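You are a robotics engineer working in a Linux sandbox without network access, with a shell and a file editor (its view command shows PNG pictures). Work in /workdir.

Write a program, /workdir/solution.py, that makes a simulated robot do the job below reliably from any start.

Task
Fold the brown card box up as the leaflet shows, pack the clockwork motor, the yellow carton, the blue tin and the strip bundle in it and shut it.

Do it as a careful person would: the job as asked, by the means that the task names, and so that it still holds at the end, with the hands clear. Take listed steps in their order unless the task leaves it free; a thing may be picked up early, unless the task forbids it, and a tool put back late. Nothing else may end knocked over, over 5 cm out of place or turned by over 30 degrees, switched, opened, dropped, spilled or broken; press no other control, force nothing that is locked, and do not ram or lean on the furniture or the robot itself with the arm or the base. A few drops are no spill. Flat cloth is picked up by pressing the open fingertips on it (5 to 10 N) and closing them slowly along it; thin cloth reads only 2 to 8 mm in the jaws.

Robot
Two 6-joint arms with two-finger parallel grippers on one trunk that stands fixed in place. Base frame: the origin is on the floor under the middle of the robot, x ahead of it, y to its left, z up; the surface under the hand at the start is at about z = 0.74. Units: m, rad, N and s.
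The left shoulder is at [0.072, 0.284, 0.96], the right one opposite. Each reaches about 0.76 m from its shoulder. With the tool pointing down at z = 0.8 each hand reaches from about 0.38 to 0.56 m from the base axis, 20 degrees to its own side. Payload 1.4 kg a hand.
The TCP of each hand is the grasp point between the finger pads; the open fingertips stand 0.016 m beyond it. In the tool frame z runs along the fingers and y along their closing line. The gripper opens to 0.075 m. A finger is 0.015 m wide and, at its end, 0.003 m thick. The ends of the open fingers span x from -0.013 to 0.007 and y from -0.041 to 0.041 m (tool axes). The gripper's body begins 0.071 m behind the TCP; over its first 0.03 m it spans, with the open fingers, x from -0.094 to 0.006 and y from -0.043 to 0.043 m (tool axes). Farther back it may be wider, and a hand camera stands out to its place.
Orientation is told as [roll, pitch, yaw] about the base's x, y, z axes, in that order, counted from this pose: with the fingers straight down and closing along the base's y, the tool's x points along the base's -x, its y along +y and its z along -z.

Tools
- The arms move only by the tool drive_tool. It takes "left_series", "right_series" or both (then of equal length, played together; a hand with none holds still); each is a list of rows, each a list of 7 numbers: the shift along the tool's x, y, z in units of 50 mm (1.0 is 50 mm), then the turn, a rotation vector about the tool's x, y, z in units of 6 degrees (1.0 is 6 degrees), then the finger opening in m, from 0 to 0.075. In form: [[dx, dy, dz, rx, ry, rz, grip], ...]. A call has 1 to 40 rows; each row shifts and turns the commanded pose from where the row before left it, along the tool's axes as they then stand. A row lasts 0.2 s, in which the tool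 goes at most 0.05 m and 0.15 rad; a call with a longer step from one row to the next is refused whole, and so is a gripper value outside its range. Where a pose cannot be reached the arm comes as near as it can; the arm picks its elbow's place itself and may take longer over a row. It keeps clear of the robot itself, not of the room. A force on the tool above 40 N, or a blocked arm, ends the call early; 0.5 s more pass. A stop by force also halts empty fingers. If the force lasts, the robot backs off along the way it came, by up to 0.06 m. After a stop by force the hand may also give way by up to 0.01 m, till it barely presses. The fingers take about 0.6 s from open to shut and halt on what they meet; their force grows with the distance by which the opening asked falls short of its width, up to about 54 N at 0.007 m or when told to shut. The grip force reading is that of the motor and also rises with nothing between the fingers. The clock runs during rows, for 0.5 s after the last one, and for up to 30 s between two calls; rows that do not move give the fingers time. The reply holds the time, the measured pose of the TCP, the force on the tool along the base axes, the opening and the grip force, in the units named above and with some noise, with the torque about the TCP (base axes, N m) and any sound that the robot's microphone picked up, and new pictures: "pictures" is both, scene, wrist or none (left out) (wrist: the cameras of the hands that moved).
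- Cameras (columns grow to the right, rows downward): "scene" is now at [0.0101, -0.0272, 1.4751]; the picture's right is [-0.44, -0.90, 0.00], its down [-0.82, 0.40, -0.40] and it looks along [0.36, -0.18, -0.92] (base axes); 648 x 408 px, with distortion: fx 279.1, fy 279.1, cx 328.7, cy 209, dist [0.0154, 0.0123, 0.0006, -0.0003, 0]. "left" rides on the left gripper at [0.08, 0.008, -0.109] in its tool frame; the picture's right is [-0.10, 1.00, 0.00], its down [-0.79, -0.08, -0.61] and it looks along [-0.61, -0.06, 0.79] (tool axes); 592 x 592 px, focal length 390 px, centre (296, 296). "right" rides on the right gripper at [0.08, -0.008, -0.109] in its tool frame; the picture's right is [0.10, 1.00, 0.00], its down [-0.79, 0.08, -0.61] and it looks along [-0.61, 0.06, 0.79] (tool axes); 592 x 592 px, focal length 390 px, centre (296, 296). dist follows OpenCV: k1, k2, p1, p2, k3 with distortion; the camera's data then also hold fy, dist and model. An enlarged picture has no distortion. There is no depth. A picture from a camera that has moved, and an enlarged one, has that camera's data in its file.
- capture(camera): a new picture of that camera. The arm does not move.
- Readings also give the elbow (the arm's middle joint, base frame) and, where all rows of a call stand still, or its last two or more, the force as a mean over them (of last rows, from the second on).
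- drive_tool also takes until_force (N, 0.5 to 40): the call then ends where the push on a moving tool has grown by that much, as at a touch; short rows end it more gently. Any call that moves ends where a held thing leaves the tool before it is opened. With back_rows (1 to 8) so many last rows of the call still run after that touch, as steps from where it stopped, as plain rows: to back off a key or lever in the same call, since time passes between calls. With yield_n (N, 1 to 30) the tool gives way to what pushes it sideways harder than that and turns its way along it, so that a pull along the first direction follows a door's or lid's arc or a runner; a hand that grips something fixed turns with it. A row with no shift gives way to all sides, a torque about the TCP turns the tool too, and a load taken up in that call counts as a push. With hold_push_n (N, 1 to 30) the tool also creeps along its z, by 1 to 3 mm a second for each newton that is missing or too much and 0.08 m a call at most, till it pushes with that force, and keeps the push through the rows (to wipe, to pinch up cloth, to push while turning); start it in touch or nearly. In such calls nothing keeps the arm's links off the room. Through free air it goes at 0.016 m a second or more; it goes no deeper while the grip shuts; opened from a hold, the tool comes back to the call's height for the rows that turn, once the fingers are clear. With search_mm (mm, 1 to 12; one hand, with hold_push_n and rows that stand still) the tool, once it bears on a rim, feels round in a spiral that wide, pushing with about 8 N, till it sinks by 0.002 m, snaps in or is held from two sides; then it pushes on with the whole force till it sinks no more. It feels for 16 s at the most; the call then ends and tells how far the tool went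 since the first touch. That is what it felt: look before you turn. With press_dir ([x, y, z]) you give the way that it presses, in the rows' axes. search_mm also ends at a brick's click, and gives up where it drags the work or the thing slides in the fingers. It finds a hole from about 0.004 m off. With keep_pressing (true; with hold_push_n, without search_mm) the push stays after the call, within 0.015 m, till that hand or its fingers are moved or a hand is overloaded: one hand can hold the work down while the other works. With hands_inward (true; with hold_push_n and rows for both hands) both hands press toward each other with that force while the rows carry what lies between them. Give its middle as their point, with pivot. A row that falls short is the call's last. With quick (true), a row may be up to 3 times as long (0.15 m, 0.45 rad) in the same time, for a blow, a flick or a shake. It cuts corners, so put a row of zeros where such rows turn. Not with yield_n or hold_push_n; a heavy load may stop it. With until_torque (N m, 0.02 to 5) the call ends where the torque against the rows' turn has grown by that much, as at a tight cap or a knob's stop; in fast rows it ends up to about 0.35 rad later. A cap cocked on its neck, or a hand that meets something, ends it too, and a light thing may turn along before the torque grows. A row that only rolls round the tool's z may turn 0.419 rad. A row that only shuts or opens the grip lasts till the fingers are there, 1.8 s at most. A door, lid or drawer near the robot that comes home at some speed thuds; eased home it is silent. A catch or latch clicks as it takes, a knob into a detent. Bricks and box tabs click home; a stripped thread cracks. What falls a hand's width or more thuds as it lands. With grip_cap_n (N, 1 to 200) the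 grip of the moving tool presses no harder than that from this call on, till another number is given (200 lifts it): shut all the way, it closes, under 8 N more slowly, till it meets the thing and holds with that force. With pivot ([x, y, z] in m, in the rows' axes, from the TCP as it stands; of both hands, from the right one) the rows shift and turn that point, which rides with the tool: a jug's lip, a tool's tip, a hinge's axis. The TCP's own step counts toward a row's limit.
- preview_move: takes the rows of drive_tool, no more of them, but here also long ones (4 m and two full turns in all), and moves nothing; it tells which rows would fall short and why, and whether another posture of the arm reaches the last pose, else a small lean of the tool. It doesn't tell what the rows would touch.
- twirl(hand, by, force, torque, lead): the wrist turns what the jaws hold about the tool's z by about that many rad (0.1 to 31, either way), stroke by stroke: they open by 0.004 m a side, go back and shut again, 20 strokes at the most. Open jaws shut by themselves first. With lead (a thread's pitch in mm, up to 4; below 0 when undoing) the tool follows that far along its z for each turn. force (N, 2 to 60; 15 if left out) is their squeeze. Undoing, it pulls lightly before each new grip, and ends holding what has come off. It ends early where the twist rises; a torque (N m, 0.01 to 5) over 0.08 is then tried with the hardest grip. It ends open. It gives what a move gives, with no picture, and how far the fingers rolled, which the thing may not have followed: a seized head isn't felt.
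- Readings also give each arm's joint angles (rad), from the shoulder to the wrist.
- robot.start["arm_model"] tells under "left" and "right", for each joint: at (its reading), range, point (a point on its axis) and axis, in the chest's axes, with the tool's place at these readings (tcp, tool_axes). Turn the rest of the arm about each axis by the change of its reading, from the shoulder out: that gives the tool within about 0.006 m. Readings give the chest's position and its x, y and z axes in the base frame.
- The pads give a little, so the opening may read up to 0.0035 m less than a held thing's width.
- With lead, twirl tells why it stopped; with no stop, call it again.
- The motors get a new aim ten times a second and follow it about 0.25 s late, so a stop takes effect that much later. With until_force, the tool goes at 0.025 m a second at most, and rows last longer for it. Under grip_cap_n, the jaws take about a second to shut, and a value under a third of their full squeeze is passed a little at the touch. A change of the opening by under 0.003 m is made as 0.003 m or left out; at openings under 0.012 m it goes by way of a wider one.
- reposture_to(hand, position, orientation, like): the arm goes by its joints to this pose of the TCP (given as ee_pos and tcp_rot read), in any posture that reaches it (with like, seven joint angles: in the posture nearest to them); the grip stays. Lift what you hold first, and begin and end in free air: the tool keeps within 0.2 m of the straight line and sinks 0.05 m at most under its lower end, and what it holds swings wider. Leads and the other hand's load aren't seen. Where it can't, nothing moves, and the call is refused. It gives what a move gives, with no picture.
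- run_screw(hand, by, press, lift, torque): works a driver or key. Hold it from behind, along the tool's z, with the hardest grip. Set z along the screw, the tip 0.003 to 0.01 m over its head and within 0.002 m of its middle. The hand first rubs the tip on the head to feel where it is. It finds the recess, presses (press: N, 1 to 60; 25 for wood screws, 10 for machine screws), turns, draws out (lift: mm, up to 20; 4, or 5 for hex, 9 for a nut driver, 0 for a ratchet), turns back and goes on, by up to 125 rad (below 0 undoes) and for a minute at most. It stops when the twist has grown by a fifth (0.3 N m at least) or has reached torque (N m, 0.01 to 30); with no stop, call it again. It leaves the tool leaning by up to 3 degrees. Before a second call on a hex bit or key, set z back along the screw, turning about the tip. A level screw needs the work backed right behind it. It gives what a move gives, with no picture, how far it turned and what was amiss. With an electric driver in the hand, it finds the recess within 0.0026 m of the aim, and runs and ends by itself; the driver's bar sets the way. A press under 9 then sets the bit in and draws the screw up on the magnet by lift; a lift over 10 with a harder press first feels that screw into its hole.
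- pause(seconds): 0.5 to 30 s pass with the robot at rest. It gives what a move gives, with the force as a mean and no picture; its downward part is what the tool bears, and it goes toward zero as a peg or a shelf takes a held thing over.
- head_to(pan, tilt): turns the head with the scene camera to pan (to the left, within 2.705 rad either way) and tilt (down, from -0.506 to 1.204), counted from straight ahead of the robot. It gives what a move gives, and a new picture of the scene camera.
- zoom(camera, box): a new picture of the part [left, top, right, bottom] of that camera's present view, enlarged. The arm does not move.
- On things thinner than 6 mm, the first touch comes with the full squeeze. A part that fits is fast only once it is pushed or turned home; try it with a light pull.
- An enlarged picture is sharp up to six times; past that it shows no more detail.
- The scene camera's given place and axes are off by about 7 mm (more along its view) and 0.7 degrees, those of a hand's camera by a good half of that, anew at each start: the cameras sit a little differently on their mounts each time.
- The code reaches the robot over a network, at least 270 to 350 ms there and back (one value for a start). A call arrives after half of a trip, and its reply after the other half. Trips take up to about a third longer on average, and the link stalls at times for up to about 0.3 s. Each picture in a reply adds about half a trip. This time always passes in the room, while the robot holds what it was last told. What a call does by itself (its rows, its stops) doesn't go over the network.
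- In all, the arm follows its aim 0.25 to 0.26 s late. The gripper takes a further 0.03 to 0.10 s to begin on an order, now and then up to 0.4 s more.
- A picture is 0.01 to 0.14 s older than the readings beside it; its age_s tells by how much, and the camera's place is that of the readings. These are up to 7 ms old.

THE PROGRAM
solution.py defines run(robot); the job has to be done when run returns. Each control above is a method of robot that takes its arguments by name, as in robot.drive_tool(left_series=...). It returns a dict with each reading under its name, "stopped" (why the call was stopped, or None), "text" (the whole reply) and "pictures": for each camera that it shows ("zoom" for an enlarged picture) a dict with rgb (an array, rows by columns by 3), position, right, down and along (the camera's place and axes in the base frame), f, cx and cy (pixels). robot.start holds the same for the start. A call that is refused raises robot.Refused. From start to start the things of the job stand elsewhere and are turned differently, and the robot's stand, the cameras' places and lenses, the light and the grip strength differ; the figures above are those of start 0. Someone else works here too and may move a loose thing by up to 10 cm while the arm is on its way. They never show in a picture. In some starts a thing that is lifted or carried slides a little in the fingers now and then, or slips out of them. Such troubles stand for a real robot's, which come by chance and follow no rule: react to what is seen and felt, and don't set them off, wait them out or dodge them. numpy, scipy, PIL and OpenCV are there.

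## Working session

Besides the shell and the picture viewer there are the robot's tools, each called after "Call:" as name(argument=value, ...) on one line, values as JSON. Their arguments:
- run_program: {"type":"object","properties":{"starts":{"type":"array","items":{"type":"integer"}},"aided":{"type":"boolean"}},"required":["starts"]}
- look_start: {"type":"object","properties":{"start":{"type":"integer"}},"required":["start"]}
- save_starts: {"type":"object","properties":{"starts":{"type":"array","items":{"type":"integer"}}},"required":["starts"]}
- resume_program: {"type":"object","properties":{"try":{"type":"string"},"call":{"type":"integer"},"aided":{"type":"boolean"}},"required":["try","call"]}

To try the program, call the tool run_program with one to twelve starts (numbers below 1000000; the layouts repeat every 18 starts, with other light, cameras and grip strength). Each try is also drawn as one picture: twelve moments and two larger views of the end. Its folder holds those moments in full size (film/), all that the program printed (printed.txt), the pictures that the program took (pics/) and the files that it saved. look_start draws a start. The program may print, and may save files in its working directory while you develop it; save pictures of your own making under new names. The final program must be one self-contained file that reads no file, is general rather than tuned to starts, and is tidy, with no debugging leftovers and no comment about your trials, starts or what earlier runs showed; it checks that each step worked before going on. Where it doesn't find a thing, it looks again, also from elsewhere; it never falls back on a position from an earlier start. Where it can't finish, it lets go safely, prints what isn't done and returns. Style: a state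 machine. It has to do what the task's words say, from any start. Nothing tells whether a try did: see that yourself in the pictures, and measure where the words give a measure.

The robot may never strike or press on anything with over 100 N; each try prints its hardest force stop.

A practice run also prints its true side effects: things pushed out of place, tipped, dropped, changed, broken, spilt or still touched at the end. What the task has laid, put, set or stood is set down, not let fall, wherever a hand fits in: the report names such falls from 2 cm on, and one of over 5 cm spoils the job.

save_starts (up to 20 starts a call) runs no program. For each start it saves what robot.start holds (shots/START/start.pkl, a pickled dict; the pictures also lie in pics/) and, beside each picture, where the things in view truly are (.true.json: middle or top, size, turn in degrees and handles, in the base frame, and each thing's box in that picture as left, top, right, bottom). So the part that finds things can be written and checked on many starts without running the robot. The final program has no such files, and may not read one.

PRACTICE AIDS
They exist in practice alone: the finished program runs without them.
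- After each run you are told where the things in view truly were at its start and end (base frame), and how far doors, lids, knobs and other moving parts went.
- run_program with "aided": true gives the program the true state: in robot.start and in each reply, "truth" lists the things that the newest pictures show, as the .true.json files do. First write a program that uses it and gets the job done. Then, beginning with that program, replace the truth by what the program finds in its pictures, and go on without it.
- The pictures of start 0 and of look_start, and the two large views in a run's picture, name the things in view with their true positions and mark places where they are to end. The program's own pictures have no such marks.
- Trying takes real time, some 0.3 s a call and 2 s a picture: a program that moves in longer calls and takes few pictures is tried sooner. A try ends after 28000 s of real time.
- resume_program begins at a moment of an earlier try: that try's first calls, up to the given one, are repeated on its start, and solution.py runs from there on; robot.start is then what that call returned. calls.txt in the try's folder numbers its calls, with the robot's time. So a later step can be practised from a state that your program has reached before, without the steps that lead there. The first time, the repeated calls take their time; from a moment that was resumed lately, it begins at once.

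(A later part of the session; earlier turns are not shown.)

```bash
cd /workdir && cat prog/7_steps.py
```

```text
# ---------------------------------------------------------------- looking

SIDE_RANGE, EAR_RANGE, INNER_RANGE, WING_RANGE, FLAP_RANGE = (60, 98), (-30, 120), (-5, 105), (-10, 110), (-20, 100)
FRONT_RANGES, LID_RANGES = {'front': (0, 92), 'top': (0, 95)}, {'back': (0, 92), 'lid': (-6, 92)}
SURVEY = ((90, 70, 0, 10, 0.23, 32), (110, 90, 30, 0, 0.3, 20), (100, 45, 20, 20, 0.33, 20), (90, 0, 25, 10, 0.3, 20),
          (120, 10, -5, 20, 0.28, 20), (30, 30, 10, 10, 0.23, 32))


def sight_of(rig, box, margin=0):
    corners = [box.at(x, y, z) for x in (-155 - margin, 155 + margin) for y in (-205 - margin, 340 + margin) for z in (0, 60)]
    view = rig.close_view(np.vstack([corners, card_points(box)]), 3)
    return Sight(view, rig.hidden(view), rig.leaflet)


def loose_creases(box):
    """The creases that can still move, in groups that are measured together, with their ranges."""
    groups = [LID_RANGES, {'flap': FLAP_RANGE}]
    for side in ('near', 'far'):
        groups += [{side + ' wing': WING_RANGE}, {side + ' back ear': EAR_RANGE}]
        groups += [{side: (0, 98)}, {side + ' front ear': EAR_RANGE}] * int(box.angles['front'] < 80)
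    return groups + [FRONT_RANGES, {'inner': INNER_RANGE}] * int(box.angles['front'] < 80)


def look(rig, *groups):
    """Measures the box's pose and the given creases. If that does not explain the picture, it looks round wider and at all creases."""
    sight = sight_of(rig, rig.box)
    box = sight.fit(rig.box, groups)
    if sight.misfit(box) > 0.06:
        moved = sight_of(rig, rig.box, 130).search(rig.box)
        other = sight_of(rig, moved, 15)
        moved = other.fit(moved, groups)
        if other.misfit(moved) < sight.misfit(box):
            sight, box = other, moved
    if sight.misfit(box) > 0.06:
        box = min(box, sight.fit(box, loose_creases(box)), key=sight.misfit)
    if sight.misfit(box) > 0.25:
        raise Failed('the box cannot be made out')
    rig.box, rig.misfit = box, sight.misfit(box)
    return box.angles


def check_unmoved(rig):
    sight = sight_of(rig, rig.box)
    if sight.misfit(rig.box) > 0.1 + rig.misfit:
        raise Failed('the box has moved')


def looking_at(rig, hand, target, yaw, lean, pitch, distance, off_axis):
    """A pose near the one given from which the hand's camera has target this far off the fingers' direction, or None."""
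    c, s = cos_sin(off_axis)
    other = links(rig, other_hand(hand), [rig.arms[other_hand(hand)].goal])

    def goal(*change):
        R = attitude(AHEAD, hand, *np.add((lean, pitch, yaw), change))
        return Goal(target - R @ ([0.08, 0, -0.125] + distance * np.array([-s, 0, c])), R, OPEN)

    def space(*change):
        return min(room(rig, hand, [goal(*change)], other, raised_card(rig.box)), goal(*change).p[2] - TABLE - 0.04)

    change = choose(space, (0, 10, -10, 20), (0, 10, -10, 20, -20, 30, -30), (0, 20, -20, 40, -40))
    return goal(*change) if space(*change) > 0.008 else None


def on_table(rig, place):
    beyond, along, _ = rig.leaflet.local(place) / 1000
    on_leaflet = beyond > 0.02 and abs(along) < LEAFLET + 0.5 * beyond
    return not on_leaflet and rig.edge - 0.02 < place[0] < 0.85 and -0.8 < place[1] < rig.wall + 0.05


def survey(rig):
    """Finds the blank, the table, the leaflet and the things, and calibrates cameras and arms on the blank's outline."""
    first = rig.scene
    for hand in HANDS:
        park(rig, hand)
    for pan in (-0.1, -0.35, 0.15):
        rig.aim_head(pan, 1.1)
        box = find_blank(rig.scene)
        view = box and rig.close_view(blank_outline(box)[0])
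        shots = [box and shot(rig, None, view, box)]
        if shots[0]:
            break
    else:
        raise Failed('the flat blank is not in view')
    rig.box = box = calibrate(rig, box, shots)
    shots = [shot(rig, None, view, box)]
    rig.leaflet = find_leaflet(rig.scene.moved(rig.scene_change), rig.hidden(rig.scene))
    for hand, arm in rig.arms.items():
        mounts = []
        for along, *pose in SURVEY:
            goal = looking_at(rig, hand, box.at(0, 70 - SIDE[hand] * along, 0), *pose)
            if goal is not None:
                travel(rig, hand, goal)
                view = rig.hand_view(hand)
                mounts.append(arm.measure_mount(view))
                shots.append(shot(rig, hand, view, box))
        arm.mount[:3] = np.mean([mount for mount in mounts if mount is not None] or [np.zeros(3)], 0)
        park(rig, hand)
    shots = [found for found in shots if found]
    rig.box = calibrate(rig, box, shots)
    check_unmoved(rig)
    if min(sum(found[0] == hand for found in shots) for hand in HANDS) < 2:
        raise Failed('a hand camera saw too little of the blank')
    scene = rig.scene.moved(rig.scene_change)
    rig.leaflet = find_leaflet(scene, rig.hidden(scene))
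    rig.edge, end = table_extent(scene)
    rig.wall = max(rig.wall, end)
    for name in SIZES:
        found = [measure_thing(view, name, partial(on_table, rig)) for view in (scene, first)]
        if any(found):
            rig.things[name] = max(filter(None, found), key=lambda sighting: sighting[1])[0]


# ---------------------------------------------------------------- holding and shifting the box

RIM = np.vstack([np.c_[EDGES[name][0][::3], np.zeros(len(EDGES[name][0][::3]))] for name in PANELS])
FINGER_ROOM = np.array([(0, -215, 0), (0, -250, 0), (0, 350, 0), (0, 385, 0), (165, 20, 0), (-165, -25, 0)])
STANCES = ((25, 15, 35, 5, 45), (0, 10, -10, 20, -20, 30), (90, 70, 110, 50, 130))


def table_edge(rig, box):
    """How far the table reaches toward the robot from the middle of the base, across the near side (mm)."""
    return box.local(np.array([rig.edge, box.at(150, 20, 0)[1], TABLE]))[0]


def awkwardness(rig, box, things):
    """How badly a place suits the folding. A flat blank also needs room for the finger that first lifts its near edge."""
    flat = rig.box.angles['near'] < 40
    x, y, yaw = box.pose
    rim, edge = box.on('base', RIM), table_edge(rig, box)
    leaflet = 1000 * leaflet_distance(rig, rim).min()
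    gaps = [1000 * things.query(points[:, :2], distance_upper_bound=0.03)[0].min() for points in (rim, box.on('base', FINGER_ROOM))]
    shortfalls = [(6, (372 if flat else 345) - 1000 * x), (2, 1000 * x - 460), (6, 6 - leaflet), (0.3 if flat else 2, 28 - leaflet),
                  (3, 100 - edge), (3 * flat, min(edge - 124, 178 - edge)), (2, 12 - gaps[0]), (0.7, 25 - gaps[1])]
    return 200 * abs(x - 0.41) + 100 * abs(y + 0.01) + 2 * abs(yaw - 180) + sum(weight * max(short, 0) for weight, short in shortfalls)


def slide(rig, target, push=8.0):
    """Draws the blank over the table with a fingertip of each hand."""
    start, tracks = rig.box, {}
    for hand, y in (('left', -45), ('right', 200)):
        way = (target.at(0, y, 0) - start.at(0, y, 0))
        pull = 0.5 * push * way / (np.linalg.norm(way) + 0.005)

        def track(*stance):
            steps = [finger(Box(*(start.pose + t * (target.pose - start.pose))), hand, (0, y, CARD), *stance, force=(0, 0, -push))
                     for t in np.linspace(0, 1, 5)]
            return steps[:1] + [goal.but(force=goal.force + pull) for goal in steps]

        other = links(rig, 'left', tracks['left'][::5]) if tracks else None
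        tracks[hand] = track(*choose(lambda *stance: room(rig, hand, with_approach(*track(*stance)[::5]), other, raised_card(start)), *STANCES))
    for hand in HANDS:
        perform(rig, hand, [Stroke(above(tracks[hand][0], 0.09), above(tracks[hand][0], 0.02))])
    check_unmoved(rig)
    rig.move({hand: [above(track[0], 0.002), track[0]] for hand, track in tracks.items()}, pace=0.012)
    landed = {hand: lag(rig, hand) for hand in HANDS}
    rig.move(tracks, pace=0.012, rest=1)
    for _ in range(5):
        short = {hand: tracks[hand][-1].p - arm.goal.p + lag(rig, hand) - landed[hand] for hand, arm in rig.arms.items()}
        if max(map(np.linalg.norm, short.values())) < 0.004:
            break
        rig.move({hand: [arm.goal.but(shift=short[hand])] for hand, arm in rig.arms.items()}, pace=0.008, rest=1)
    rig.move({hand: [Goal(arm.p + height * Z, arm.goal.R) for height in (0.003, 0.09)] for hand, arm in rig.arms.items()}, pace=0.02)
    rig.box = Box(*(start.pose + 0.85 * (target.pose - start.pose)), start.angles)
    for hand in HANDS:
        park(rig, hand)
    look(rig)


def place_blank(rig, slack):
    things = cKDTree(thing_points(rig.things)[:, :2])
    places = [Box(x, y, yaw) for x in np.arange(0.345, 0.475, 0.005) for y in np.arange(-0.13, 0.12, 0.02) for yaw in (175, 180, 185)]
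    target = min(places, key=lambda place: awkwardness(rig, place, things))
    for count in range(6):
        if awkwardness(rig, rig.box, things) < awkwardness(rig, target, things) + slack * (1 + count / 2):
            return
        slide(rig, target)


def hold_down(rig, hand, goal):
    perform(rig, hand, [Stroke(above(goal, 0.09), above(goal, 0.015))])
    check_unmoved(rig)
    rig.move({hand: [above(goal, 0.004), goal]}, pace=0.02)


def lift_off(rig, hand):
    goal = rig.arms[hand].goal
    rig.move({hand: [above(goal, 0.005), above(goal, 0.09)]})
    park(rig, hand)


@contextmanager
def base_held(rig, strokes, ways, *shapes, brace=0.0):
    """The right hand presses the base down. Yields the settings for the left one's strokes, which take the card through the shapes."""
    def hold(x, y, *stance):
        return finger(rig.box, 'right', (x, y, CARD), *stance, force=(0, 0, -17))

    card = raised_card(rig.box, *map(rig.box.folded, shapes))
    way, stance = arrange(rig, 'left', strokes, ways, hold, ((-15, 0, 15), (45, 60, 30), (30, 40, 20, 48), *STANCES[1:]), card)
    hold_down(rig, 'right', hold(*stance))
    if brace:
        rig.move({'right': [hold(*stance).but(force=rig.box.R @ [brace, 0, -17])]})
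    yield way
    rig.box = rig.box.folded(shapes[-1])
    park(rig, 'left')
    lift_off(rig, 'right')


def work_on_base(rig, strokes, ways, *shapes, brace=0.0):
    with base_held(rig, strokes, ways, *shapes, brace=brace) as way:
        perform(rig, 'left', strokes(*way))


def on_front_wall(box, pitch=15, lean=0, z=22, grip=0.0, force=FREE):
    R = attitude(box, 'left', lean, pitch, 0)
    return Goal(box.at(10, -78.2, z) + 0.003 * R[:, 0], R, grip, box.R @ np.array(force, float))


def grasp_front_wall(rig, pitch):
    grasp = partial(on_front_wall, rig.box, pitch)
    perform(rig, 'left', [Stroke(grasp(z=110, grip=0.05), grasp(z=75, grip=0.05))])
    check_unmoved(rig)
    play(rig, 'left', [Stroke(grasp(grip=0.05), pace=0.025, within=0.014), Stroke(grasp(grip=0.014), grasp(), rest=2, grips=True)])


def release_front_wall(rig):
    goal = rig.arms['left'].goal.but(force=FREE)
    rig.move({'left': [goal, goal.but(grip=0.035), goal.but(grip=0.035), above(goal, 0.08, grip=0.035)]}, pace=0.025)
    park(rig, 'left')


def make_room(rig, strokes, ways, shape, also=lambda box: np.inf):
    """Takes the tray by its front wall to where the hands have room for their work, unless they have it as it stands."""
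    things = thing_points(rig.things)
    card = rig.box.local(np.vstack([card_points(rig.box), card_points(rig.box.folded(shape))]))

    def placed(*pose):
        box = Box(*pose, rig.box.angles)
        while leaflet_distance(rig, box.on('base', card)).min() < 0.012 and box.pose[0] > 0.3:
            box = Box(*(box.pose - (0.005, 0, 0)), box.angles)
        return box

    def toward(target, t):
        return placed(*(rig.box.pose + t * (target.pose - rig.box.pose)))

    def reach(box, *way):
        return min(room(rig, 'right', key_goals(strokes(box, *way)), avoid=things - 0.01 * Z), also(box),
                   max(room(rig, 'left', [on_front_wall(box, pitch)], avoid=things) for pitch in (5, 25)))

    def merit(x, y, yaw, *way):
        box = placed(x, y, yaw)
        swept = cKDTree(np.vstack([toward(box, t).on('base', card)[:, :2] for t in (0.5, 1)]))
        pushed = np.isfinite(swept.query(things[:, :2], distance_upper_bound=0.012)[0]).sum()
        return min(reach(box, *way), box.origin[0] - rig.edge - 0.05, 0.025) - 0.0007 * pushed

    for _ in range(4):
        if reach(rig.box, *choose(partial(reach, rig.box), *ways)) > 0.008:
            return
        target = placed(*choose(merit, (0.43, 0.41, 0.45, 0.39, 0.37), (0.035, 0.0, 0.07, -0.035, 0.1, -0.07, 0.14, -0.1),
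                                (170, 165, 160, 175, 155, 180, 150), *ways, enough=0.025)[:3])
        way = [rig.box] + [toward(target, t) for t in (0.25, 0.5, 0.75, 1)]
        pitch, = choose(lambda pitch: room(rig, 'left', [on_front_wall(box, pitch) for box in way[::2]]), (15, 25, 5, 35))
        grasp_front_wall(rig, pitch)
        rig.move({'left': [on_front_wall(box, pitch) for box in way]}, pace=0.02, spin=0.05, rest=1)
        rig.box = target
        release_front_wall(rig)
        look(rig)


def work_on_tray(rig, strokes, ways, shape):
    """The right hand does its strokes while the left one holds the tray down by its front wall."""
    def hold(pitch):
        return on_front_wall(rig.box, pitch, force=(0, 0, -16))

    make_room(rig, strokes, ways, shape)
    way, stance = arrange(rig, 'right', partial(strokes, rig.box), ways, hold, ((15, 25, 5, 35, -5),), NOTHING)
    grasp_front_wall(rig, *stance)
    rig.move({'left': [hold(*stance)]}, rest=1)
    look(rig)
    perform(rig, 'right', strokes(rig.box, *way))
    rig.box = rig.box.folded(shape)
    park(rig, 'right')
    release_front_wall(rig)


# ---------------------------------------------------------------- folding the tray


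def raise_near_side(rig):
    """Tips the blank up about its far crease, which starts that crease; then grips the near side and folds it in the air."""
    place_blank(rig, 14)
    box = rig.box
    overhangs = table_edge(rig, box) < 145

    def rim(lean, x, z, pitch, force=FREE, grip=0.07):
        return finger(box, 'right', (x, 20, z), lean, pitch, 90, grip, force, X)

    def lift(lean, tilt, pitch, depth, push, bears=True, grip=0.07):
        (c, s), (along, sideways) = cos_sin(tilt), cos_sin(pitch)
        force = push * np.array([-c, 0, -s]) + bears * min(1.5, 0.07 * tilt + 0.3) * np.array([-s, 0, c])
        return rim(lean, -91.5 + 238 * c - depth * sideways, 238 * s - depth * along, pitch, force, grip)

    def grasp(lean, tilt, fold, grip=0.0, up=23, force=FREE):
        (c, s), (along, rise) = cos_sin(tilt), cos_sin(tilt + fold)
        point = (-91.5 + 183 * c + up * along, 20, 1.5 + 183 * s + up * rise)
        return finger(box, 'right', point, lean, 90 - tilt - fold, 90, grip, force)

    def tip_up(lean, slope):
        low, drag, scoop, first = -8 if overhangs else -2.5, partial(lift, lean), partial(lift, lean - 3), min(slope, 7)
        return [Stroke(rim(lean, 156, 80, first), rim(lean, 156, 10, first)),
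                Stroke(rim(lean, 156, 0, first), lands=not overhangs),
                Stroke(*[rim(lean, x, low, first, force) for x, force in ((156, FREE), (141, FREE), (145, (-6, 0, -1)))], pace=0.006, skims=True),
< truncated lines 312-535 >
...back + lid)
    return clamp(box.folded({'back': back, 'lid': lid, 'flap': flap}), 'flap', (0, 336 - depth), 1, slant, grip, (0, push * c, push * s))


def raise_back_wall(rig):
    """Drags the lid's end up till the creases give, scoops it, and creases the back wall and the lid by it."""
    def strokes(box, pitch):
        def at(y, z, lean):
            return lengthwise(box, 'right', y, z, lean, pitch, 0.066)

        def rim(y, z, force=FREE):
            return lengthwise(box, 'right', y, z, 8, pitch - 15, 0.04, force)

        def drag(angle, push, bears=True):
            c, s = cos_sin(angle)
            return rim(81.5 + 252 * c, 252 * s, push * np.array([0, -c, -s]) + bears * min(1.5, 0.1 * angle + 0.3) * np.array([0, -s, c]))

        chain = partial(on_flap, box, -pitch, depth=28)
        return [Stroke(rim(346, 90), rim(346, 10)), Stroke(rim(346, 0), lands=True),
                Stroke(rim(346, -2), rim(330, -2.5), rim(334, -2.5, (0, -4, -1)), pace=0.006, skims=True),
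                Stroke(*[drag(angle, min(7, 5 + angle / 10)) for angle in (4, 9, 15, 22, 30, 38)], pace=0.012, rest=4),
                Stroke(drag(25, 3, False), drag(15, 1, False), rim(358, 70), at(358, 70, 45), at(350, 7, 45), pace=0.025),
                Stroke(at(332, 7, 45), at(320, 12, 48), at(308, 25, 50), at(290, 70, 52), chain(25, 12, 0, 0.05), chain(25, 12, 0),
                       pace=0.015, rest=2, grips=True),
                Stroke(chain(40, 8, 0, push=2), chain(55, 4, 0, push=3), chain(70, 0, 0, push=3), chain(88, -4, -12, push=2), pace=0.02, rest=15),
                Stroke(chain(65, 20, 0), chain(45, 45, 0), chain(25, 65, 0), pace=0.02, rest=15),
                Stroke(chain(32, 45, 0), chain(32, 32, 0, 0.05), chain(32, 32, 0, 0.05, depth=-25), pace=0.025)]

    work_on_tray(rig, strokes, ((15, 25, 35),), {'back': 28, 'lid': 27})


# ---------------------------------------------------------------- folding the lid

LID_WAYS = ((12, 22, 2, 32, -8), (0, 25, 50))


def wing_strokes(side, box, slant, twist, end_slope):
    """Grips a wing from the lid's end and rolls the hand about its crease."""
    s, wing, slope = 1 if side == 'near' else -1, side + ' wing', box.angles['back'] + box.angles['lid']
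    start = min(box.angles[wing], 88) * (box.angles[wing] > 25)

    def grasp(angle, depth=19, grip=0.0, rise=None):
        rise = (end_slope - slope) * (angle - start) / (158 - start) if rise is None else rise
        return clamp(box.folded({wing: angle, 'back': box.angles['back'] + rise}), wing, (s * 121, 270 - depth), -s, -s * slant, grip)

    first = max(start, twist)
    return [Stroke(*[grasp(start, depth, 0.06).but(R=grasp(first).R) for depth in (-35, 19)], pace=0.02),
            Stroke(grasp(first), rest=2, grips=True), Stroke(*map(grasp, np.linspace(first, 158, 7)[1:]), pace=0.02, rest=45),
            Stroke(grasp(120), grasp(95), grasp(92, 19, 0.04, 0), grasp(92, -30, 0.04, 0), pace=0.02)]


def flap_strokes(box, slant):
    """Folds the flap only so far that it springs back short of square: its push on the front wall keeps the lid shut."""
    chain, now = partial(on_flap, box, slant), [box.angles[crease] for crease in ('back', 'lid', 'flap')]
    return [Stroke(chain(*now, 0.06, -30), chain(*now, 0.06), pace=0.02), Stroke(chain(*now), rest=2, grips=True),
            Stroke(*[chain(*k) for k in ((20, 20, 30), (14, 12, 65), (8, 5, 100), (2, 0, 135)) if k[2] > now[2]], pace=0.02, rest=18),
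            Stroke(chain(4, 4, 100), chain(8, 8, 80), chain(8, 8, 78, 0.05), chain(8, 8, 78, 0.05, -40), pace=0.02)]


def lid_push(box, pitch, yaw, back, lid, along, lean, force=0.0):
    return against(box.folded({'back': back, 'lid': lid}), 'lid', (0, 136.7 + along), attitude(box, 'right', lean, pitch, yaw), force)


def lid_strokes(box, pitch, yaw):
    """Gets under the lid, stands the back wall up so that the wings clear the ears, and pushes the lid over till its flap
    hangs above the front wall."""
    def wall(back, force):
        return against(box.folded({'back': back}), 'back', (0, 126), attitude(box, 'right', 50, pitch, yaw), force)

    push = partial(lid_push, box, pitch, yaw)
    under = [finger(box, 'right', (0, y, z), 50, pitch, yaw) for y, z in ((335, 120), (320, 8), (275, 8))]
    lift = [push(*k, 50) for k in ((20, 10, 115), (35, 25, 110), (40, 35, 80), (40, 35, 25))]
    return [Stroke(*under[:2]), Stroke(under[2], *lift, wall(55, 0.5), wall(72, 1), wall(90, 2.5), pace=0.02, rest=15),
            Stroke(*[push(90, *k) for k in ((28, 14, 45, 2), (44, 28, 38, 2.5), (54, 55, 32, 2.5), (62, 95, 25, 3))], pace=0.012, rest=1)]


def fold_wing(rig, side):
    work_on_tray(rig, partial(wing_strokes, side), ((8, 14), (0, 15, 30), (55, 70, 40)), {side + ' wing': 90})


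def fold_flap(rig):
    work_on_tray(rig, flap_strokes, ((-15, -25, -5, -35),), {'back': 4, 'lid': 8, 'flap': 76})


def place_tray(rig):
    """Puts the empty tray where both hands can reach into it and can shut it."""
    def others(box):
        into = [room(rig, hand, [finger(box, hand, (-45, 45 * SIDE[hand], 70), 20, 15, 45)]) for hand in HANDS]
        return min(*into, room(rig, 'left', [finger(box, 'left', (0, y, z), 45, 12, 0) for y, z in ((-102, 3), (-108, 104))]))

    make_room(rig, lid_strokes, LID_WAYS, {}, others)


def shut_lid(rig):
    """The right hand pushes the lid over; the left one backs the tray up, then tucks the flap in behind the front wall."""
    place_tray(rig)
    box, right = rig.box, rig.arms['right']

    def left(pitch, y, z, force=FREE, lean=45):
        return finger(box, 'left', (0, y, z), lean, pitch, 0, force=force)

    way, stance = arrange(rig, 'right', partial(lid_strokes, box), LID_WAYS,
                          lambda pitch: left(pitch, -95, 0, (0, 0, -12)), ((12, 22, 2, 32),), NOTHING)
    left, push = partial(left, *stance), partial(lid_push, box, *way, 90)
    perform(rig, 'left', [Stroke(left(-104, 90), left(-104, 12), pace=0.025)])
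    check_unmoved(rig)
    late = lag(rig, 'left')
    rig.move({'left': [left(-86, 6).but(shift=late), left(-86, 0, (0, 0, -12)).but(shift=late)]}, pace=0.015)
    perform(rig, 'right', lid_strokes(box, *way))
    if right.p[2] > right.goal.p[2] + 0.002:
        raise Failed('a wing does not go into the tray', 'fold the near wing')
    rig.move({'left': [left(-88, 4), left(-105, 30), left(-105, 68)]}, pace=0.02)
    for deeper in (0, 5, 10):
        def tuck(y, z):
            return left(y + deeper, z, (0, 1.5, 0)).but(shift=late)

        rig.move({'left': [left(-108, 104), left(-90, 103)], 'right': [push(62, 95, 25, 3)]}, pace=0.02)
        late = lag(rig, 'left')
        rig.move({'left': [tuck(-76, 95), tuck(-63, 88)]}, pace=0.01, rest=1)
        for lid, y, z in ((71, -64, 76), (79, -70, 68)):
            rig.move({'left': [tuck(y, z)], 'right': [push(lid, 95, 22, 3.5)]}, pace=0.01, rest=1)
        rig.move({'left': [left(-90, 80), left(-120, 100)], 'right': [push(81, 95, 22, 3.5), push(86, 95, 22, 4)]}, pace=0.015, rest=1)
        if right.p[2] < right.goal.p[2] + 0.01:
            break
    else:
        raise Failed('the flap does not go in')
    rig.move({'left': [left(-170, 130, lean=20)], 'right': [push(90, 95, 22, 6)]}, pace=0.015, rest=20)
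    rig.box = box.folded({'back': 90, 'lid': 90, 'flap': 88})
    lift_off(rig, 'right')
    park(rig, 'left')


def press_lid(rig):
    """Presses the lid's front down and feels that it lies level with the walls."""
    def press(z, force, *stance):
        return finger(rig.box, 'right', (0, -35, z), *stance, force=(0, 0, -force))

    stance = choose(lambda *stance: room(rig, 'right', [press(130, 0, *stance), press(58, 7, *stance)]), (10, 20, 30), *STANCES[1:])
    perform(rig, 'right', [Stroke(press(130, 0, *stance), press(90, 0, *stance)),
                           Stroke(press(60, 2, *stance), press(57, 7, *stance), pace=0.012, rest=15)])
    height = rig.box.local(rig.arms['right'].p)[2]
    lift_off(rig, 'right')
    if height > 68:
        raise Failed('the lid does not go right down')
    rig.robot.pause(seconds=4)


# ---------------------------------------------------------------- packing

SQUEEZE = {'clockwork motor': 20, 'yellow carton': 9, 'blue tin': 14, 'strip bundle': 12}
CORNERS = ((-1, 1), (-1, -1), (1, 1), (1, -1))
MIDDLE, QUARTER = np.array([0, 4]), np.array([83, 72])


def in_tray(rig, thing):
    return bool((np.abs(rig.box.local(thing.origin)[:2]) < (85, 75)).all())


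def head_sighting(rig, name):
    found = spot_thing(rig.wide_view(), name, partial(on_table, rig))
    view = found and rig.close_view([found[0] + (x, y, 0) for x in (-0.08, 0.08) for y in (-0.08, 0.08)])
    return found and measure_thing(view, name, partial(on_table, rig))


def find_thing(rig, name):
    """Looks for a thing with the head camera, then again with each arm elsewhere, then with the hands' cameras."""
    found = head_sighting(rig, name)
    for hand in HANDS:
        if not found:
            travel(rig, hand, Goal((0.33, 0.06 * SIDE[hand], 1.03), attitude(AHEAD, hand, 0, 15, 0), OPEN))
            found = head_sighting(rig, name)
            park(rig, hand)
    for hand in HANDS:
        for x, y in ((0.3, 0.45), (0.3, 0.2), (0.45, 0.1), (0.6, 0.2), (0.55, 0.5)):
            goal = not found and looking_at(rig, hand, np.array([x, SIDE[hand] * y, TABLE]), 20, 10, 0, 0.38, 42)
            if goal:
                travel(rig, hand, goal)
                found = measure_thing(rig.arms[hand].true_view(rig.hand_view(hand)), name, partial(on_table, rig))
        park(rig, hand)
    if not found:
        raise Failed(f'the {name} is not to be seen')
    rig.things[name] = found[0]
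    return found[0]


def grasp_of(name, thing, spin, pitch, lean, along, floor=0.0):
    """A goal for the jaws round a thing, opened 5 mm a side."""
    length, width, height = SIZES[name]
    R = thing.R @ turn(Z, spin) @ turn(Y, pitch) @ turn(X, lean) @ DOWN
    tip = 4 + 7 * abs(cos_sin(pitch)[1]) + 0.3 * max(abs(lean) - 8, 0)
    p = thing.at(along, 0, floor + height / 2) + R[:, 2] * (height / 2 - tip) / 1000 / -R[2, 2] + 0.003 * R[:, 0]
    return Goal(p, R, min(((length if spin % 180 == 90 else width) + 10) / 1000, OPEN))


def widened(goal):
    return goal.but(grip=min(goal.grip + 0.022, OPEN))


def places_in_tray(rig, name):
    """Poses for a thing in the free quarters of the tray, clear of where wings and flap come down, with the room to spare (m)."""
    taken = {tuple(np.sign(rig.box.local(thing.origin)[:2] - MIDDLE)) for other, thing in rig.things.items() if other != name and in_tray(rig, thing)}
    for corner in [corner for corner in CORNERS if corner not in taken]:
        for yaw in range(0, 360, 10):
            size = np.ptp(corners_of(name) @ turn(Z, yaw).T, axis=0)[:2]
            if (size < QUARTER + 2).all():
                x, y = corner * np.minimum(size / 2 + 9, QUARTER / 2) + MIDDLE
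                yield Box(*rig.box.at(x, y, 0)[:2], rig.box.pose[2] + yaw), (QUARTER - size).min() / 1000


def holds_of(name):
    """Ways to hold a thing: spin, pitch, lean and place along it, each with what it costs in sureness."""
    length, width, _ = SIZES[name]
    shifts = (0, length / 2 - 22, 22 - length / 2)
    grips = [(spin, 0, 0) for spin in range(0, 360, 30)] if length == width else [(spin, k, 3e-4 * abs(k)) for spin in (0, 180) for k in shifts]
    grips += [(spin, 0, 0.006) for spin in (90, 270) if width < length < 66]
    return {(spin, pitch, lean, along): cost + 1e-4 * abs(pitch) + 4e-4 * abs(lean)
            for spin, along, cost in grips for pitch in range(-48, 49, 8) for lean in (0, 8, -8, 16, -16)}


def plan_packing(rig, hand, name, thing):
    """A way to hold the thing and a place for it in the tray, such that the arm has room at both."""
    avoid = np.vstack([raised_card(rig.box), thing_points({other: pose for other, pose in rig.things.items() if other != name})])

    def space(goal, enough):
        least = room(rig, hand, [goal, above(goal, 0.08)], avoid=avoid)
        return min(least, enough) - enough + 2 * min(least, 0)

    def merit_in_tray(hold, place, spare):
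        return space(grasp_of(name, place, *hold, CARD), 0.007) + 0.5 * min(spare - 0.016, 0)

    merits = {hold: space(widened(grasp_of(name, thing, *hold)), 0.012) - cost for hold, cost in holds_of(name).items()}
    places, best = list(places_in_tray(rig, name)), (-np.inf,)
    for hold in sorted(merits, key=merits.get, reverse=True)[:24]:
        if merits[hold] > best[0] + 0.001:
            merit, place = max(((merit_in_tray(hold, *place), place[0]) for place in places), key=lambda pair: pair[0])
            best = max(best, (merits[hold] + merit, hold, place), key=lambda plan: plan[0])
    return best[1:]


def set_down(rig, hand, goal):
    """Lowers what the hand holds till it stands, and only then opens."""
    shut = goal.but(grip=0.0)
    travel(rig, hand, above(shut, 0.085), load=0.035)
    rig.move({hand: [above(shut, 0.012)]}, pace=0.02, carrying=True)
    rig.move({hand: [shut.but(shift=-0.002 * Z, force=-Z)]}, pace=0.008, rest=1, carrying=True)
    if rig.arms[hand].p[2] > goal.p[2] + 0.03:
        rig.move({hand: [above(shut, 0.085)]}, carrying=True)
        raise Failed('the thing has met something on its way down')
    rig.move({hand: [goal]}, rest=3, grip_cap_n=200)
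    rig.move({hand: [above(goal, 0.09)]}, pace=0.025)


def pack(rig, name):
    thing, arm = rig.things[name], rig.arms['left' if rig.things[name].origin[1] > -0.03 else 'right']
    hand = arm.hand
    for _ in range(4):
        hold, place = plan_packing(rig, hand, name, thing)
        travel(rig, hand, above(widened(grasp_of(name, thing, *hold)), 0.07), rest=1)
        found = measure_thing(arm.true_view(rig.hand_view(hand)), name, lambda spot: np.linalg.norm(spot - thing.origin) < 0.15)
        if found is None:
            raise Failed(f'the {name} is no longer there')
        turned = ((found[0].pose[2] - thing.pose[2] + 90) % 180 - 90) * (SIZES[name][0] != SIZES[name][1])
        settled = np.linalg.norm(found[0].origin - thing.origin) < 0.015 and abs(turned) < 12
        rig.things[name] = thing = Box(*found[0].pose[:2], thing.pose[2] + turned)
        if settled:
            break
    take = grasp_of(name, thing, *hold)
    rig.move({hand: [above(widened(take), 0.035), widened(take)]}, pace=0.015, rest=1)
    if arm.p[2] > take.p[2] + 0.011:
        raise Failed(f'a finger has landed on the {name}')
    rig.move({hand: [take.but(grip=0.0)]}, rest=6, grip_cap_n=SQUEEZE[name])
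    try:
        rig.move({hand: [above(take, 0.07, grip=0.0)]}, pace=0.02, carrying=True)
        if arm.opening < 0.005:
            raise Failed(f'the jaws did not get the {name}')
        set_down(rig, hand, grasp_of(name, place, *hold, CARD))
    except Failed:
        rig.move({hand: [arm.goal.but(grip=0.0)]}, rest=3)
        if arm.opening > 0.005:
            set_down(rig, hand, take)
        raise
    park(rig, hand)
```

```bash
cd /workdir && sed -n 310,538p prog/7_steps.py
```

```text
                Stroke(rim(lean, 156, 0, first), lands=not overhangs),
                Stroke(*[rim(lean, x, low, first, force) for x, force in ((156, FREE), (141, FREE), (145, (-6, 0, -1)))], pace=0.006, skims=True),
                Stroke(*[drag(tilt, 8, 0, min(11, 7 + tilt / 6)) for tilt in (4, 9, 15, 22, 30, 36)], pace=0.015),
                Stroke(*[drag(tilt, 8, 0, 4, False) for tilt in (30, 20)], rim(lean, 150, 60, slope), rim(lean, 157, 30, slope), pace=0.022),
                Stroke(*[rim(lean, x, low + 1.5, slope, (-push, 0, 0)) for x, push in ((156, 0), (141, 0), (143, 4))], pace=0.01, skims=True),
                Stroke(*[scoop(*k) for k in ((8, 15, 5, 4), (15, 22, 8, 4), (22, 32, 14, 3), (27, 41, 22, 2), (33, 48, 29, 1), (42, 48, 32, 0),
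                                             (55, 35, 32, 0))], pace=0.015),
                Stroke(scoop(55, 35, 32, 0, grip=0.0), rest=2, grips=True)]

    def fold(lean):
        at = partial(grasp, lean)
        return [Stroke(*[at(*k, force=(0, 0, -2)) for k in ((25, 45), (8, 75), (0, 100), (0, 120), (0, 129))], pace=0.025, rest=5),
                Stroke(at(0, 110), at(0, 80), at(0, 80, 0.03), at(0, 80, 0.03, 80), pace=0.025)]

    def hold(y, *stance):
        return finger(box, 'left', (-120, y, CARD), *stance, force=(0, 0, -15))

    crease = box.at(-91.5, 0, 0)
    tipped = (card_points(box) - crease) @ turn(box.R @ Y, -52).T + crease
    way, stance = arrange(rig, 'right', tip_up, ((28, 35, 22, 42), (11, 9, 7, 5, 3)), hold,
                          ((0, -20, 20), STANCES[0], (10, 0, 20, 30), STANCES[2]), tipped[tipped[:, 2] > TABLE + 0.05], 0.006)
    hold_down(rig, 'left', hold(*stance))
    rig.move({'left': [hold(*stance).but(force=box.R @ [2, 0, -15])]})
    perform(rig, 'right', tip_up(*way))
    lean, = choose(lambda lean: room(rig, 'right', key_goals(fold(lean))), (25, 35, 45))
    rig.move({'left': [above(hold(*stance), 0.005), above(hold(*stance), 0.07).but(shift=box.R @ [0, -0.07, 0])],
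              'right': [grasp(way[0], 50, 6), grasp(lean, 42, 15)]})
    park(rig, 'left')
    play(rig, 'right', fold(lean))
    rig.box = box.folded({'near': 68, 'far': 26})
    park(rig, 'right')


def side_push(box, side, y, turns, angle, force=0.0, gap=0.0):
    return against(box.folded({side: angle}), side, (134 if side == 'near' else -134, y), attitude(box, 'left', *turns), force, gap)


def crease_side(rig, side):
    """Presses a side far past upright and keeps it there, so that it springs back to upright."""
    place_blank(rig, 40)
    box, start = rig.box, rig.box.angles[side]

    def strokes(y, lean, pitch, yaw):
        push = partial(side_push, box, side, y, (lean, pitch, yaw))

        def shove(angle, gap=0):
            (c, s), (along, sideways), (ahead, up) = cos_sin(angle), cos_sin(pitch + 7), cos_sin(min(90 - angle, 20))
            point = (-94.5 - 55.3 * c - 1.5 * s - 14 * sideways - gap, y, max(1.5 + 55.3 * s - 1.5 * c - 14 * along, 3))
            force = min(5.5, 0.2 * (angle - start)) * np.array([ahead, 0, up]) / (ahead * s + up * c)
            return finger(box, 'left', point, lean, pitch, yaw, force=force)

        if side == 'far' and start < 55:
            first, rise = shove(start, 10), [shove(angle) for angle in np.linspace(start, 90, 7)] + [push(120, 5)]
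        else:
            first, rise = push(start - 8, gap=10), [push(angle, (angle - start) / 20) for angle in np.linspace(start, 130, 4)]
        return [Stroke(above(first, 0.07), first), Stroke(*rise, pace=0.015),
                Stroke(push(135, 4), push(142, 10), push(152, 15), pace=0.012, rest=20),
                Stroke(push(135, 3), push(110), push(80, gap=10), above(push(80, gap=10), 0.06), pace=0.025)]

    pitches = (5, 10, 15, 20, 25) if side == 'far' else (15, 25, 5, -5)
    ears = {side + ' front ear': -18, side + ' back ear': -18}
    work_on_base(rig, strokes, ((-25, -40), (30, 20, 40), pitches, (90, 105, 75)), {side: 140}, ears | {side: 87}, brace=-3 * (side == 'far'))


def right_side(rig, side):
    """Brings a side upright again that the folding of its ear has pushed outward."""
    box = rig.box

    def strokes(y, *turns):
        push = partial(side_push, box, side, y, turns)
        return [Stroke(above(push(72, gap=10), 0.06), push(72, gap=10)), Stroke(push(82), push(97, 3), pace=0.012, rest=3),
                Stroke(push(85, gap=10), above(push(85, gap=10), 0.06), pace=0.025)]

    work_on_base(rig, strokes, ((-25, -40), (30, 20, 40), (15, 25, 5, -5), (90, 105, 75)), {side: 87})


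def ear_strokes(box, hand, ear, spot, start, *turns):
    """Pushes an ear round, low down so that its side stays upright, and keeps it far past square."""
    def push(angle, force=None, gap=0):
        force = np.clip(0.08 * (angle - start), 0, 1.5) if force is None else force
        return against(box.folded({ear: angle}), ear, spot, attitude(box, hand, *turns), force, gap)

    return [Stroke(above(push(start, gap=14), 0.08), push(start, gap=14)),
            Stroke(*map(push, np.linspace(start, 152, 10)), pace=0.015, rest=20, within=0.035),
            Stroke(push(120, 0.5), push(95, 0), push(78, 0, 6), above(push(78, 0, 6), 0.08), pace=0.025)]


def nudge_strokes(box, hand, side, lean, pitch, z, press):
    """With open jaws, the pad of the hind finger nudges an ear over the edge of the flat wall beside it."""
    s, end = 1 if side == 'near' else -1, -SIDE[hand]

    def at(x, y, z, push=0.0, press=0.0):
        return finger(box, hand, (s * x, end * y, z), lean, s * pitch, 90, 0.045, (-s * push, 0, -press), -s * X)

    return [Stroke(at(82, 122, 90), at(82, 122, z + 9)),
            Stroke(*[at(x, 122, z, push, press) for x, push in ((82, 0), (60, 2.5), (40, 3.5))], pace=0.012),
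            Stroke(at(8, 110, z + 5, 2), pace=0.012, rest=4), Stroke(at(45, 124, z + 9), at(45, 124, 85))]


def fold_front_ear(rig, side):
    box, ear = rig.box, side + ' front ear'
    start = box.angles[ear]

    def near(*turns):
        over = nudge_strokes(box, 'left', side, 35, 5, 13, 0) * int(start < 25)
        return over + ear_strokes(box, 'left', ear, (102, -127), max(10, start - 15), *turns)

    if side == 'near':
        work_on_base(rig, near, ((35, 42, 28), (15, 8, 25, 0), (90, 110)), {ear: 85})
    else:
        far = partial(ear_strokes, box, 'left', ear, (-102, -127), -25 if start < 15 else start - 15)
        work_on_base(rig, far, ((45, 38, 52), (10, 20, 0), (30, 10, 50)), {ear: 85})


def raise_front_wall(rig):
    """Drags the front edge up till its creases give, scoops it, and stands the wall up."""
    box = rig.box

    def strokes(pitch):
        def at(y, z, lean, grip, force=FREE):
            return lengthwise(box, 'left', y, z, lean, pitch, grip, force)

        def rim(y, z, lean=8, force=FREE):
            return lengthwise(box, 'left', y, z, lean, pitch - 15, 0.04, force)

        def drag(angle, lean, push, bears=True):
            c, s = cos_sin(angle)
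            force = push * np.array([0, c, -s]) + bears * min(2.5, 0.15 * angle + 0.3) * np.array([0, s, c])
            return rim(-81.5 - 115 * c, 115 * s, lean, force)

        def chain(front, top, grip=0.0, push=0, depth=28):
            _, y, z = box.local(box.folded({'front': front, 'top': top, 'inner': 0}).on('inner', (0, -197 + depth, CARD / 2)))
            c, s = cos_sin(front)
            return at(y, z, 90 - front - top, grip, (0, push * s, push * c))

        return [Stroke(rim(-207, 90), rim(-207, 10)), Stroke(rim(-207, 0), lands=True),
                Stroke(rim(-207, -2), rim(-191, -2.5), rim(-195, -2.5, force=(0, 6, -1)), pace=0.006, skims=True),
                Stroke(*[drag(angle, 8 - angle / 5, min(9, 7 + angle / 8)) for angle in (4, 9, 15, 22, 32)], pace=0.01, rest=2),
                Stroke(drag(20, 4, 4, False), drag(10, 4, 1, False), rim(-210, 20), at(-215, 20, 45, 0.05), at(-210, 4.5, 45, 0.05), pace=0.025),
                Stroke(at(-192, 4.5, 45, 0.05), at(-180, 8, 48, 0.05), at(-168, 16, 48, 0.05), chain(0, 45, 0.05), chain(0, 45),
                       pace=0.01, rest=2, grips=True),
                Stroke(*[chain(front, top, 0, push) for front, top, push in ((15, 40, 4), (35, 35, 4), (60, 30, 3), (80, 25, 2), (87, 25, 2))],
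                       pace=0.015),
                Stroke(chain(70, 25), chain(55, 25, 0.04), chain(55, 25, 0.04, depth=-25), pace=0.015)]

    work_on_base(rig, strokes, ((15, 25, 35),), {'front': 90, 'top': 25}, {'front': 46, 'top': 18, 'inner': 0})


def fold_inner_wall(rig):
    """Rolls the inner wall over the ears, pinches it flat low down where that takes least force, and draws its tabs into the slots."""
    box, arm = rig.box, rig.arms['left']
    rolled = 180 if box.angles['front'] > 80 else box.angles['top'] + box.angles['inner']
    _, out, up = box.local(box.on('inner', (0, -197 if rolled < 55 else -180, 0)))

    def at(pitch, y, z, lean, grip, force=FREE):
        return lengthwise(box, 'left', y, z, lean, pitch, grip, force, Y)

    def roll(pitch):
        path = ((55, -120, 90, 20, 0.06, (0, 1, 0)), (55, -85, 95, 15, 0.06, (0, 2, 0)), (55, -58, 86, 10, 0.06, (0, 2, -1)),
                (75, -44, 70, 5, 0.06, (0, 0, -3)), (100, -42, 56, 5, 0.06, (0, -1, -4)), (180, -43, 42, 0, 0.06, (0, -2, -5)),
                (180, -48, 30, 0, 0.055, (0, -3, -5)), (999, -56, 14, 0, 0.04, (0, 0, -8 * (rolled < 180))))
        start = ((out - 25, up + 40, 25), (out - 15, up - 14, 25)) if rolled < 55 else [(-50 if rolled == 180 else out, max(up, 60) + z, 5)
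                                                                                          for z in (50, 10)]
        return [Stroke(*[at(pitch, *k, 0.06) for k in start]), *[Stroke(at(pitch, *k), pace=0.012, rest=1) for most, *k in path if rolled < most]]

    def pinch(pitch, push):
        steps = ((-62, 5, 0, 0.028, (0, 0, -push)), (-66, 4, 0, 0.021, (0, 0, -0.7 * push)), (-70, 4, 0, 0.015, (0, 0, -2)), (-76, 4, 0, 0.0))
        return [Stroke(at(pitch, *k), pace=0.012, rest=3) for k in steps]

    def inner_finger(pitch, y, z, force=FREE):
        return at(pitch, y, z, -8, 0.04, force)

    folded = {crease: 90 for crease in ('front', 'top', 'inner', 'near', 'far', 'near front ear', 'far front ear')}
    with base_held(rig, lambda pitch: roll(pitch) + [Stroke(inner_finger(pitch, -62, 14))], ((15, 25, 35),), folded) as (pitch,):
        perform(rig, 'left', roll(pitch))
        for push in (10, 16, 22):
            play(rig, 'left', pinch(pitch, push))
            if arm.opening < 0.0115:
                break
        else:
            raise Failed('the inner wall does not go flat')
        hold, draw = rig.arms['right'].goal, partial(inner_finger, pitch)
        rig.move({'left': [at(pitch, -67, 6, 0, 0.022), draw(-62, 15), draw(-72, 13)]}, pace=0.015)
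        for down in (0, 16):
            rig.move({'left': [draw(-73, 12, (0, -17, -down))], 'right': [hold.but(force=box.R @ [0, 11, -14])]}, pace=0.012, rest=2)
        rig.move({'left': [draw(-70, 12), draw(-62, 15), draw(-62, 100)], 'right': [hold]}, pace=0.02)


def press_tabs(rig):
    """Presses on the top of the wall till its tabs are home; it bears down only once the fingers sit squarely on it."""
    def press(pitch, yaw, z, force=0):
        return finger(rig.box, 'left', (0, -75, z), 0, pitch, yaw, force=(0, 0, -force))

    way = choose(lambda *way: room(rig, 'left', [press(*way, 110), press(*way, 58, 28)]), (0, 10, 20), (90, 70, 110))
    press, late = partial(press, *way), np.zeros(3)
    perform(rig, 'left', [Stroke(press(110), press(72))])
    check_unmoved(rig)
    for _ in range(3):
        late += (press(58).p - rig.arms['left'].p) * (X + Y)
        rig.move({'left': [press(*k).but(shift=late) for k in ((68,), (58, 6))]}, pace=0.012, rest=1)
        _, aside, sunk = (press(58).p - rig.arms['left'].p) @ rig.box.R * 1000
        if -2.5 < aside < 5 and sunk < 8:
            break
    else:
        raise Failed('the fingers do not come to sit on the wall')
    rig.move({'left': [press(58, 28).but(shift=late)]}, pace=0.01, rest=4)
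    rig.move({'left': [press(60), press(85)]})
    park(rig, 'left')
    if rig.clicks == 0:
        raise Failed('the tabs have not clicked into their slots', 'fold the inner wall')


def fold_back_ear(rig, side):
    """The front finger keeps the back wall flat while the hind one nudges the ear over it; then the ear is pushed round."""
    ear = side + ' back ear'
    start = rig.box.angles[ear]

    def strokes(box, slant, *turns):
        over = nudge_strokes(box, 'right', side, slant, -11, CARD, 3.5) * int(start < 25)
        return over + ear_strokes(box, 'right', ear, (106 if side == 'near' else -106, 125), max(5, start - 15), *turns)

    work_on_tray(rig, strokes, ((36, 28, 44), (36, 28, 44), (10, 20, 0), (90, 120, 60, 30, 0)), {ear: 92})


def on_flap(box, slant, back, lid, flap, grip=0.0, depth=18, push=0.0):
    c, s = cos_sin(back + lid)
    return clamp(box.folded({'back': back, 'lid': lid, 'flap': flap}), 'flap', (0, 336 - depth), 1, slant, grip, (0, push * c, push * s))
```

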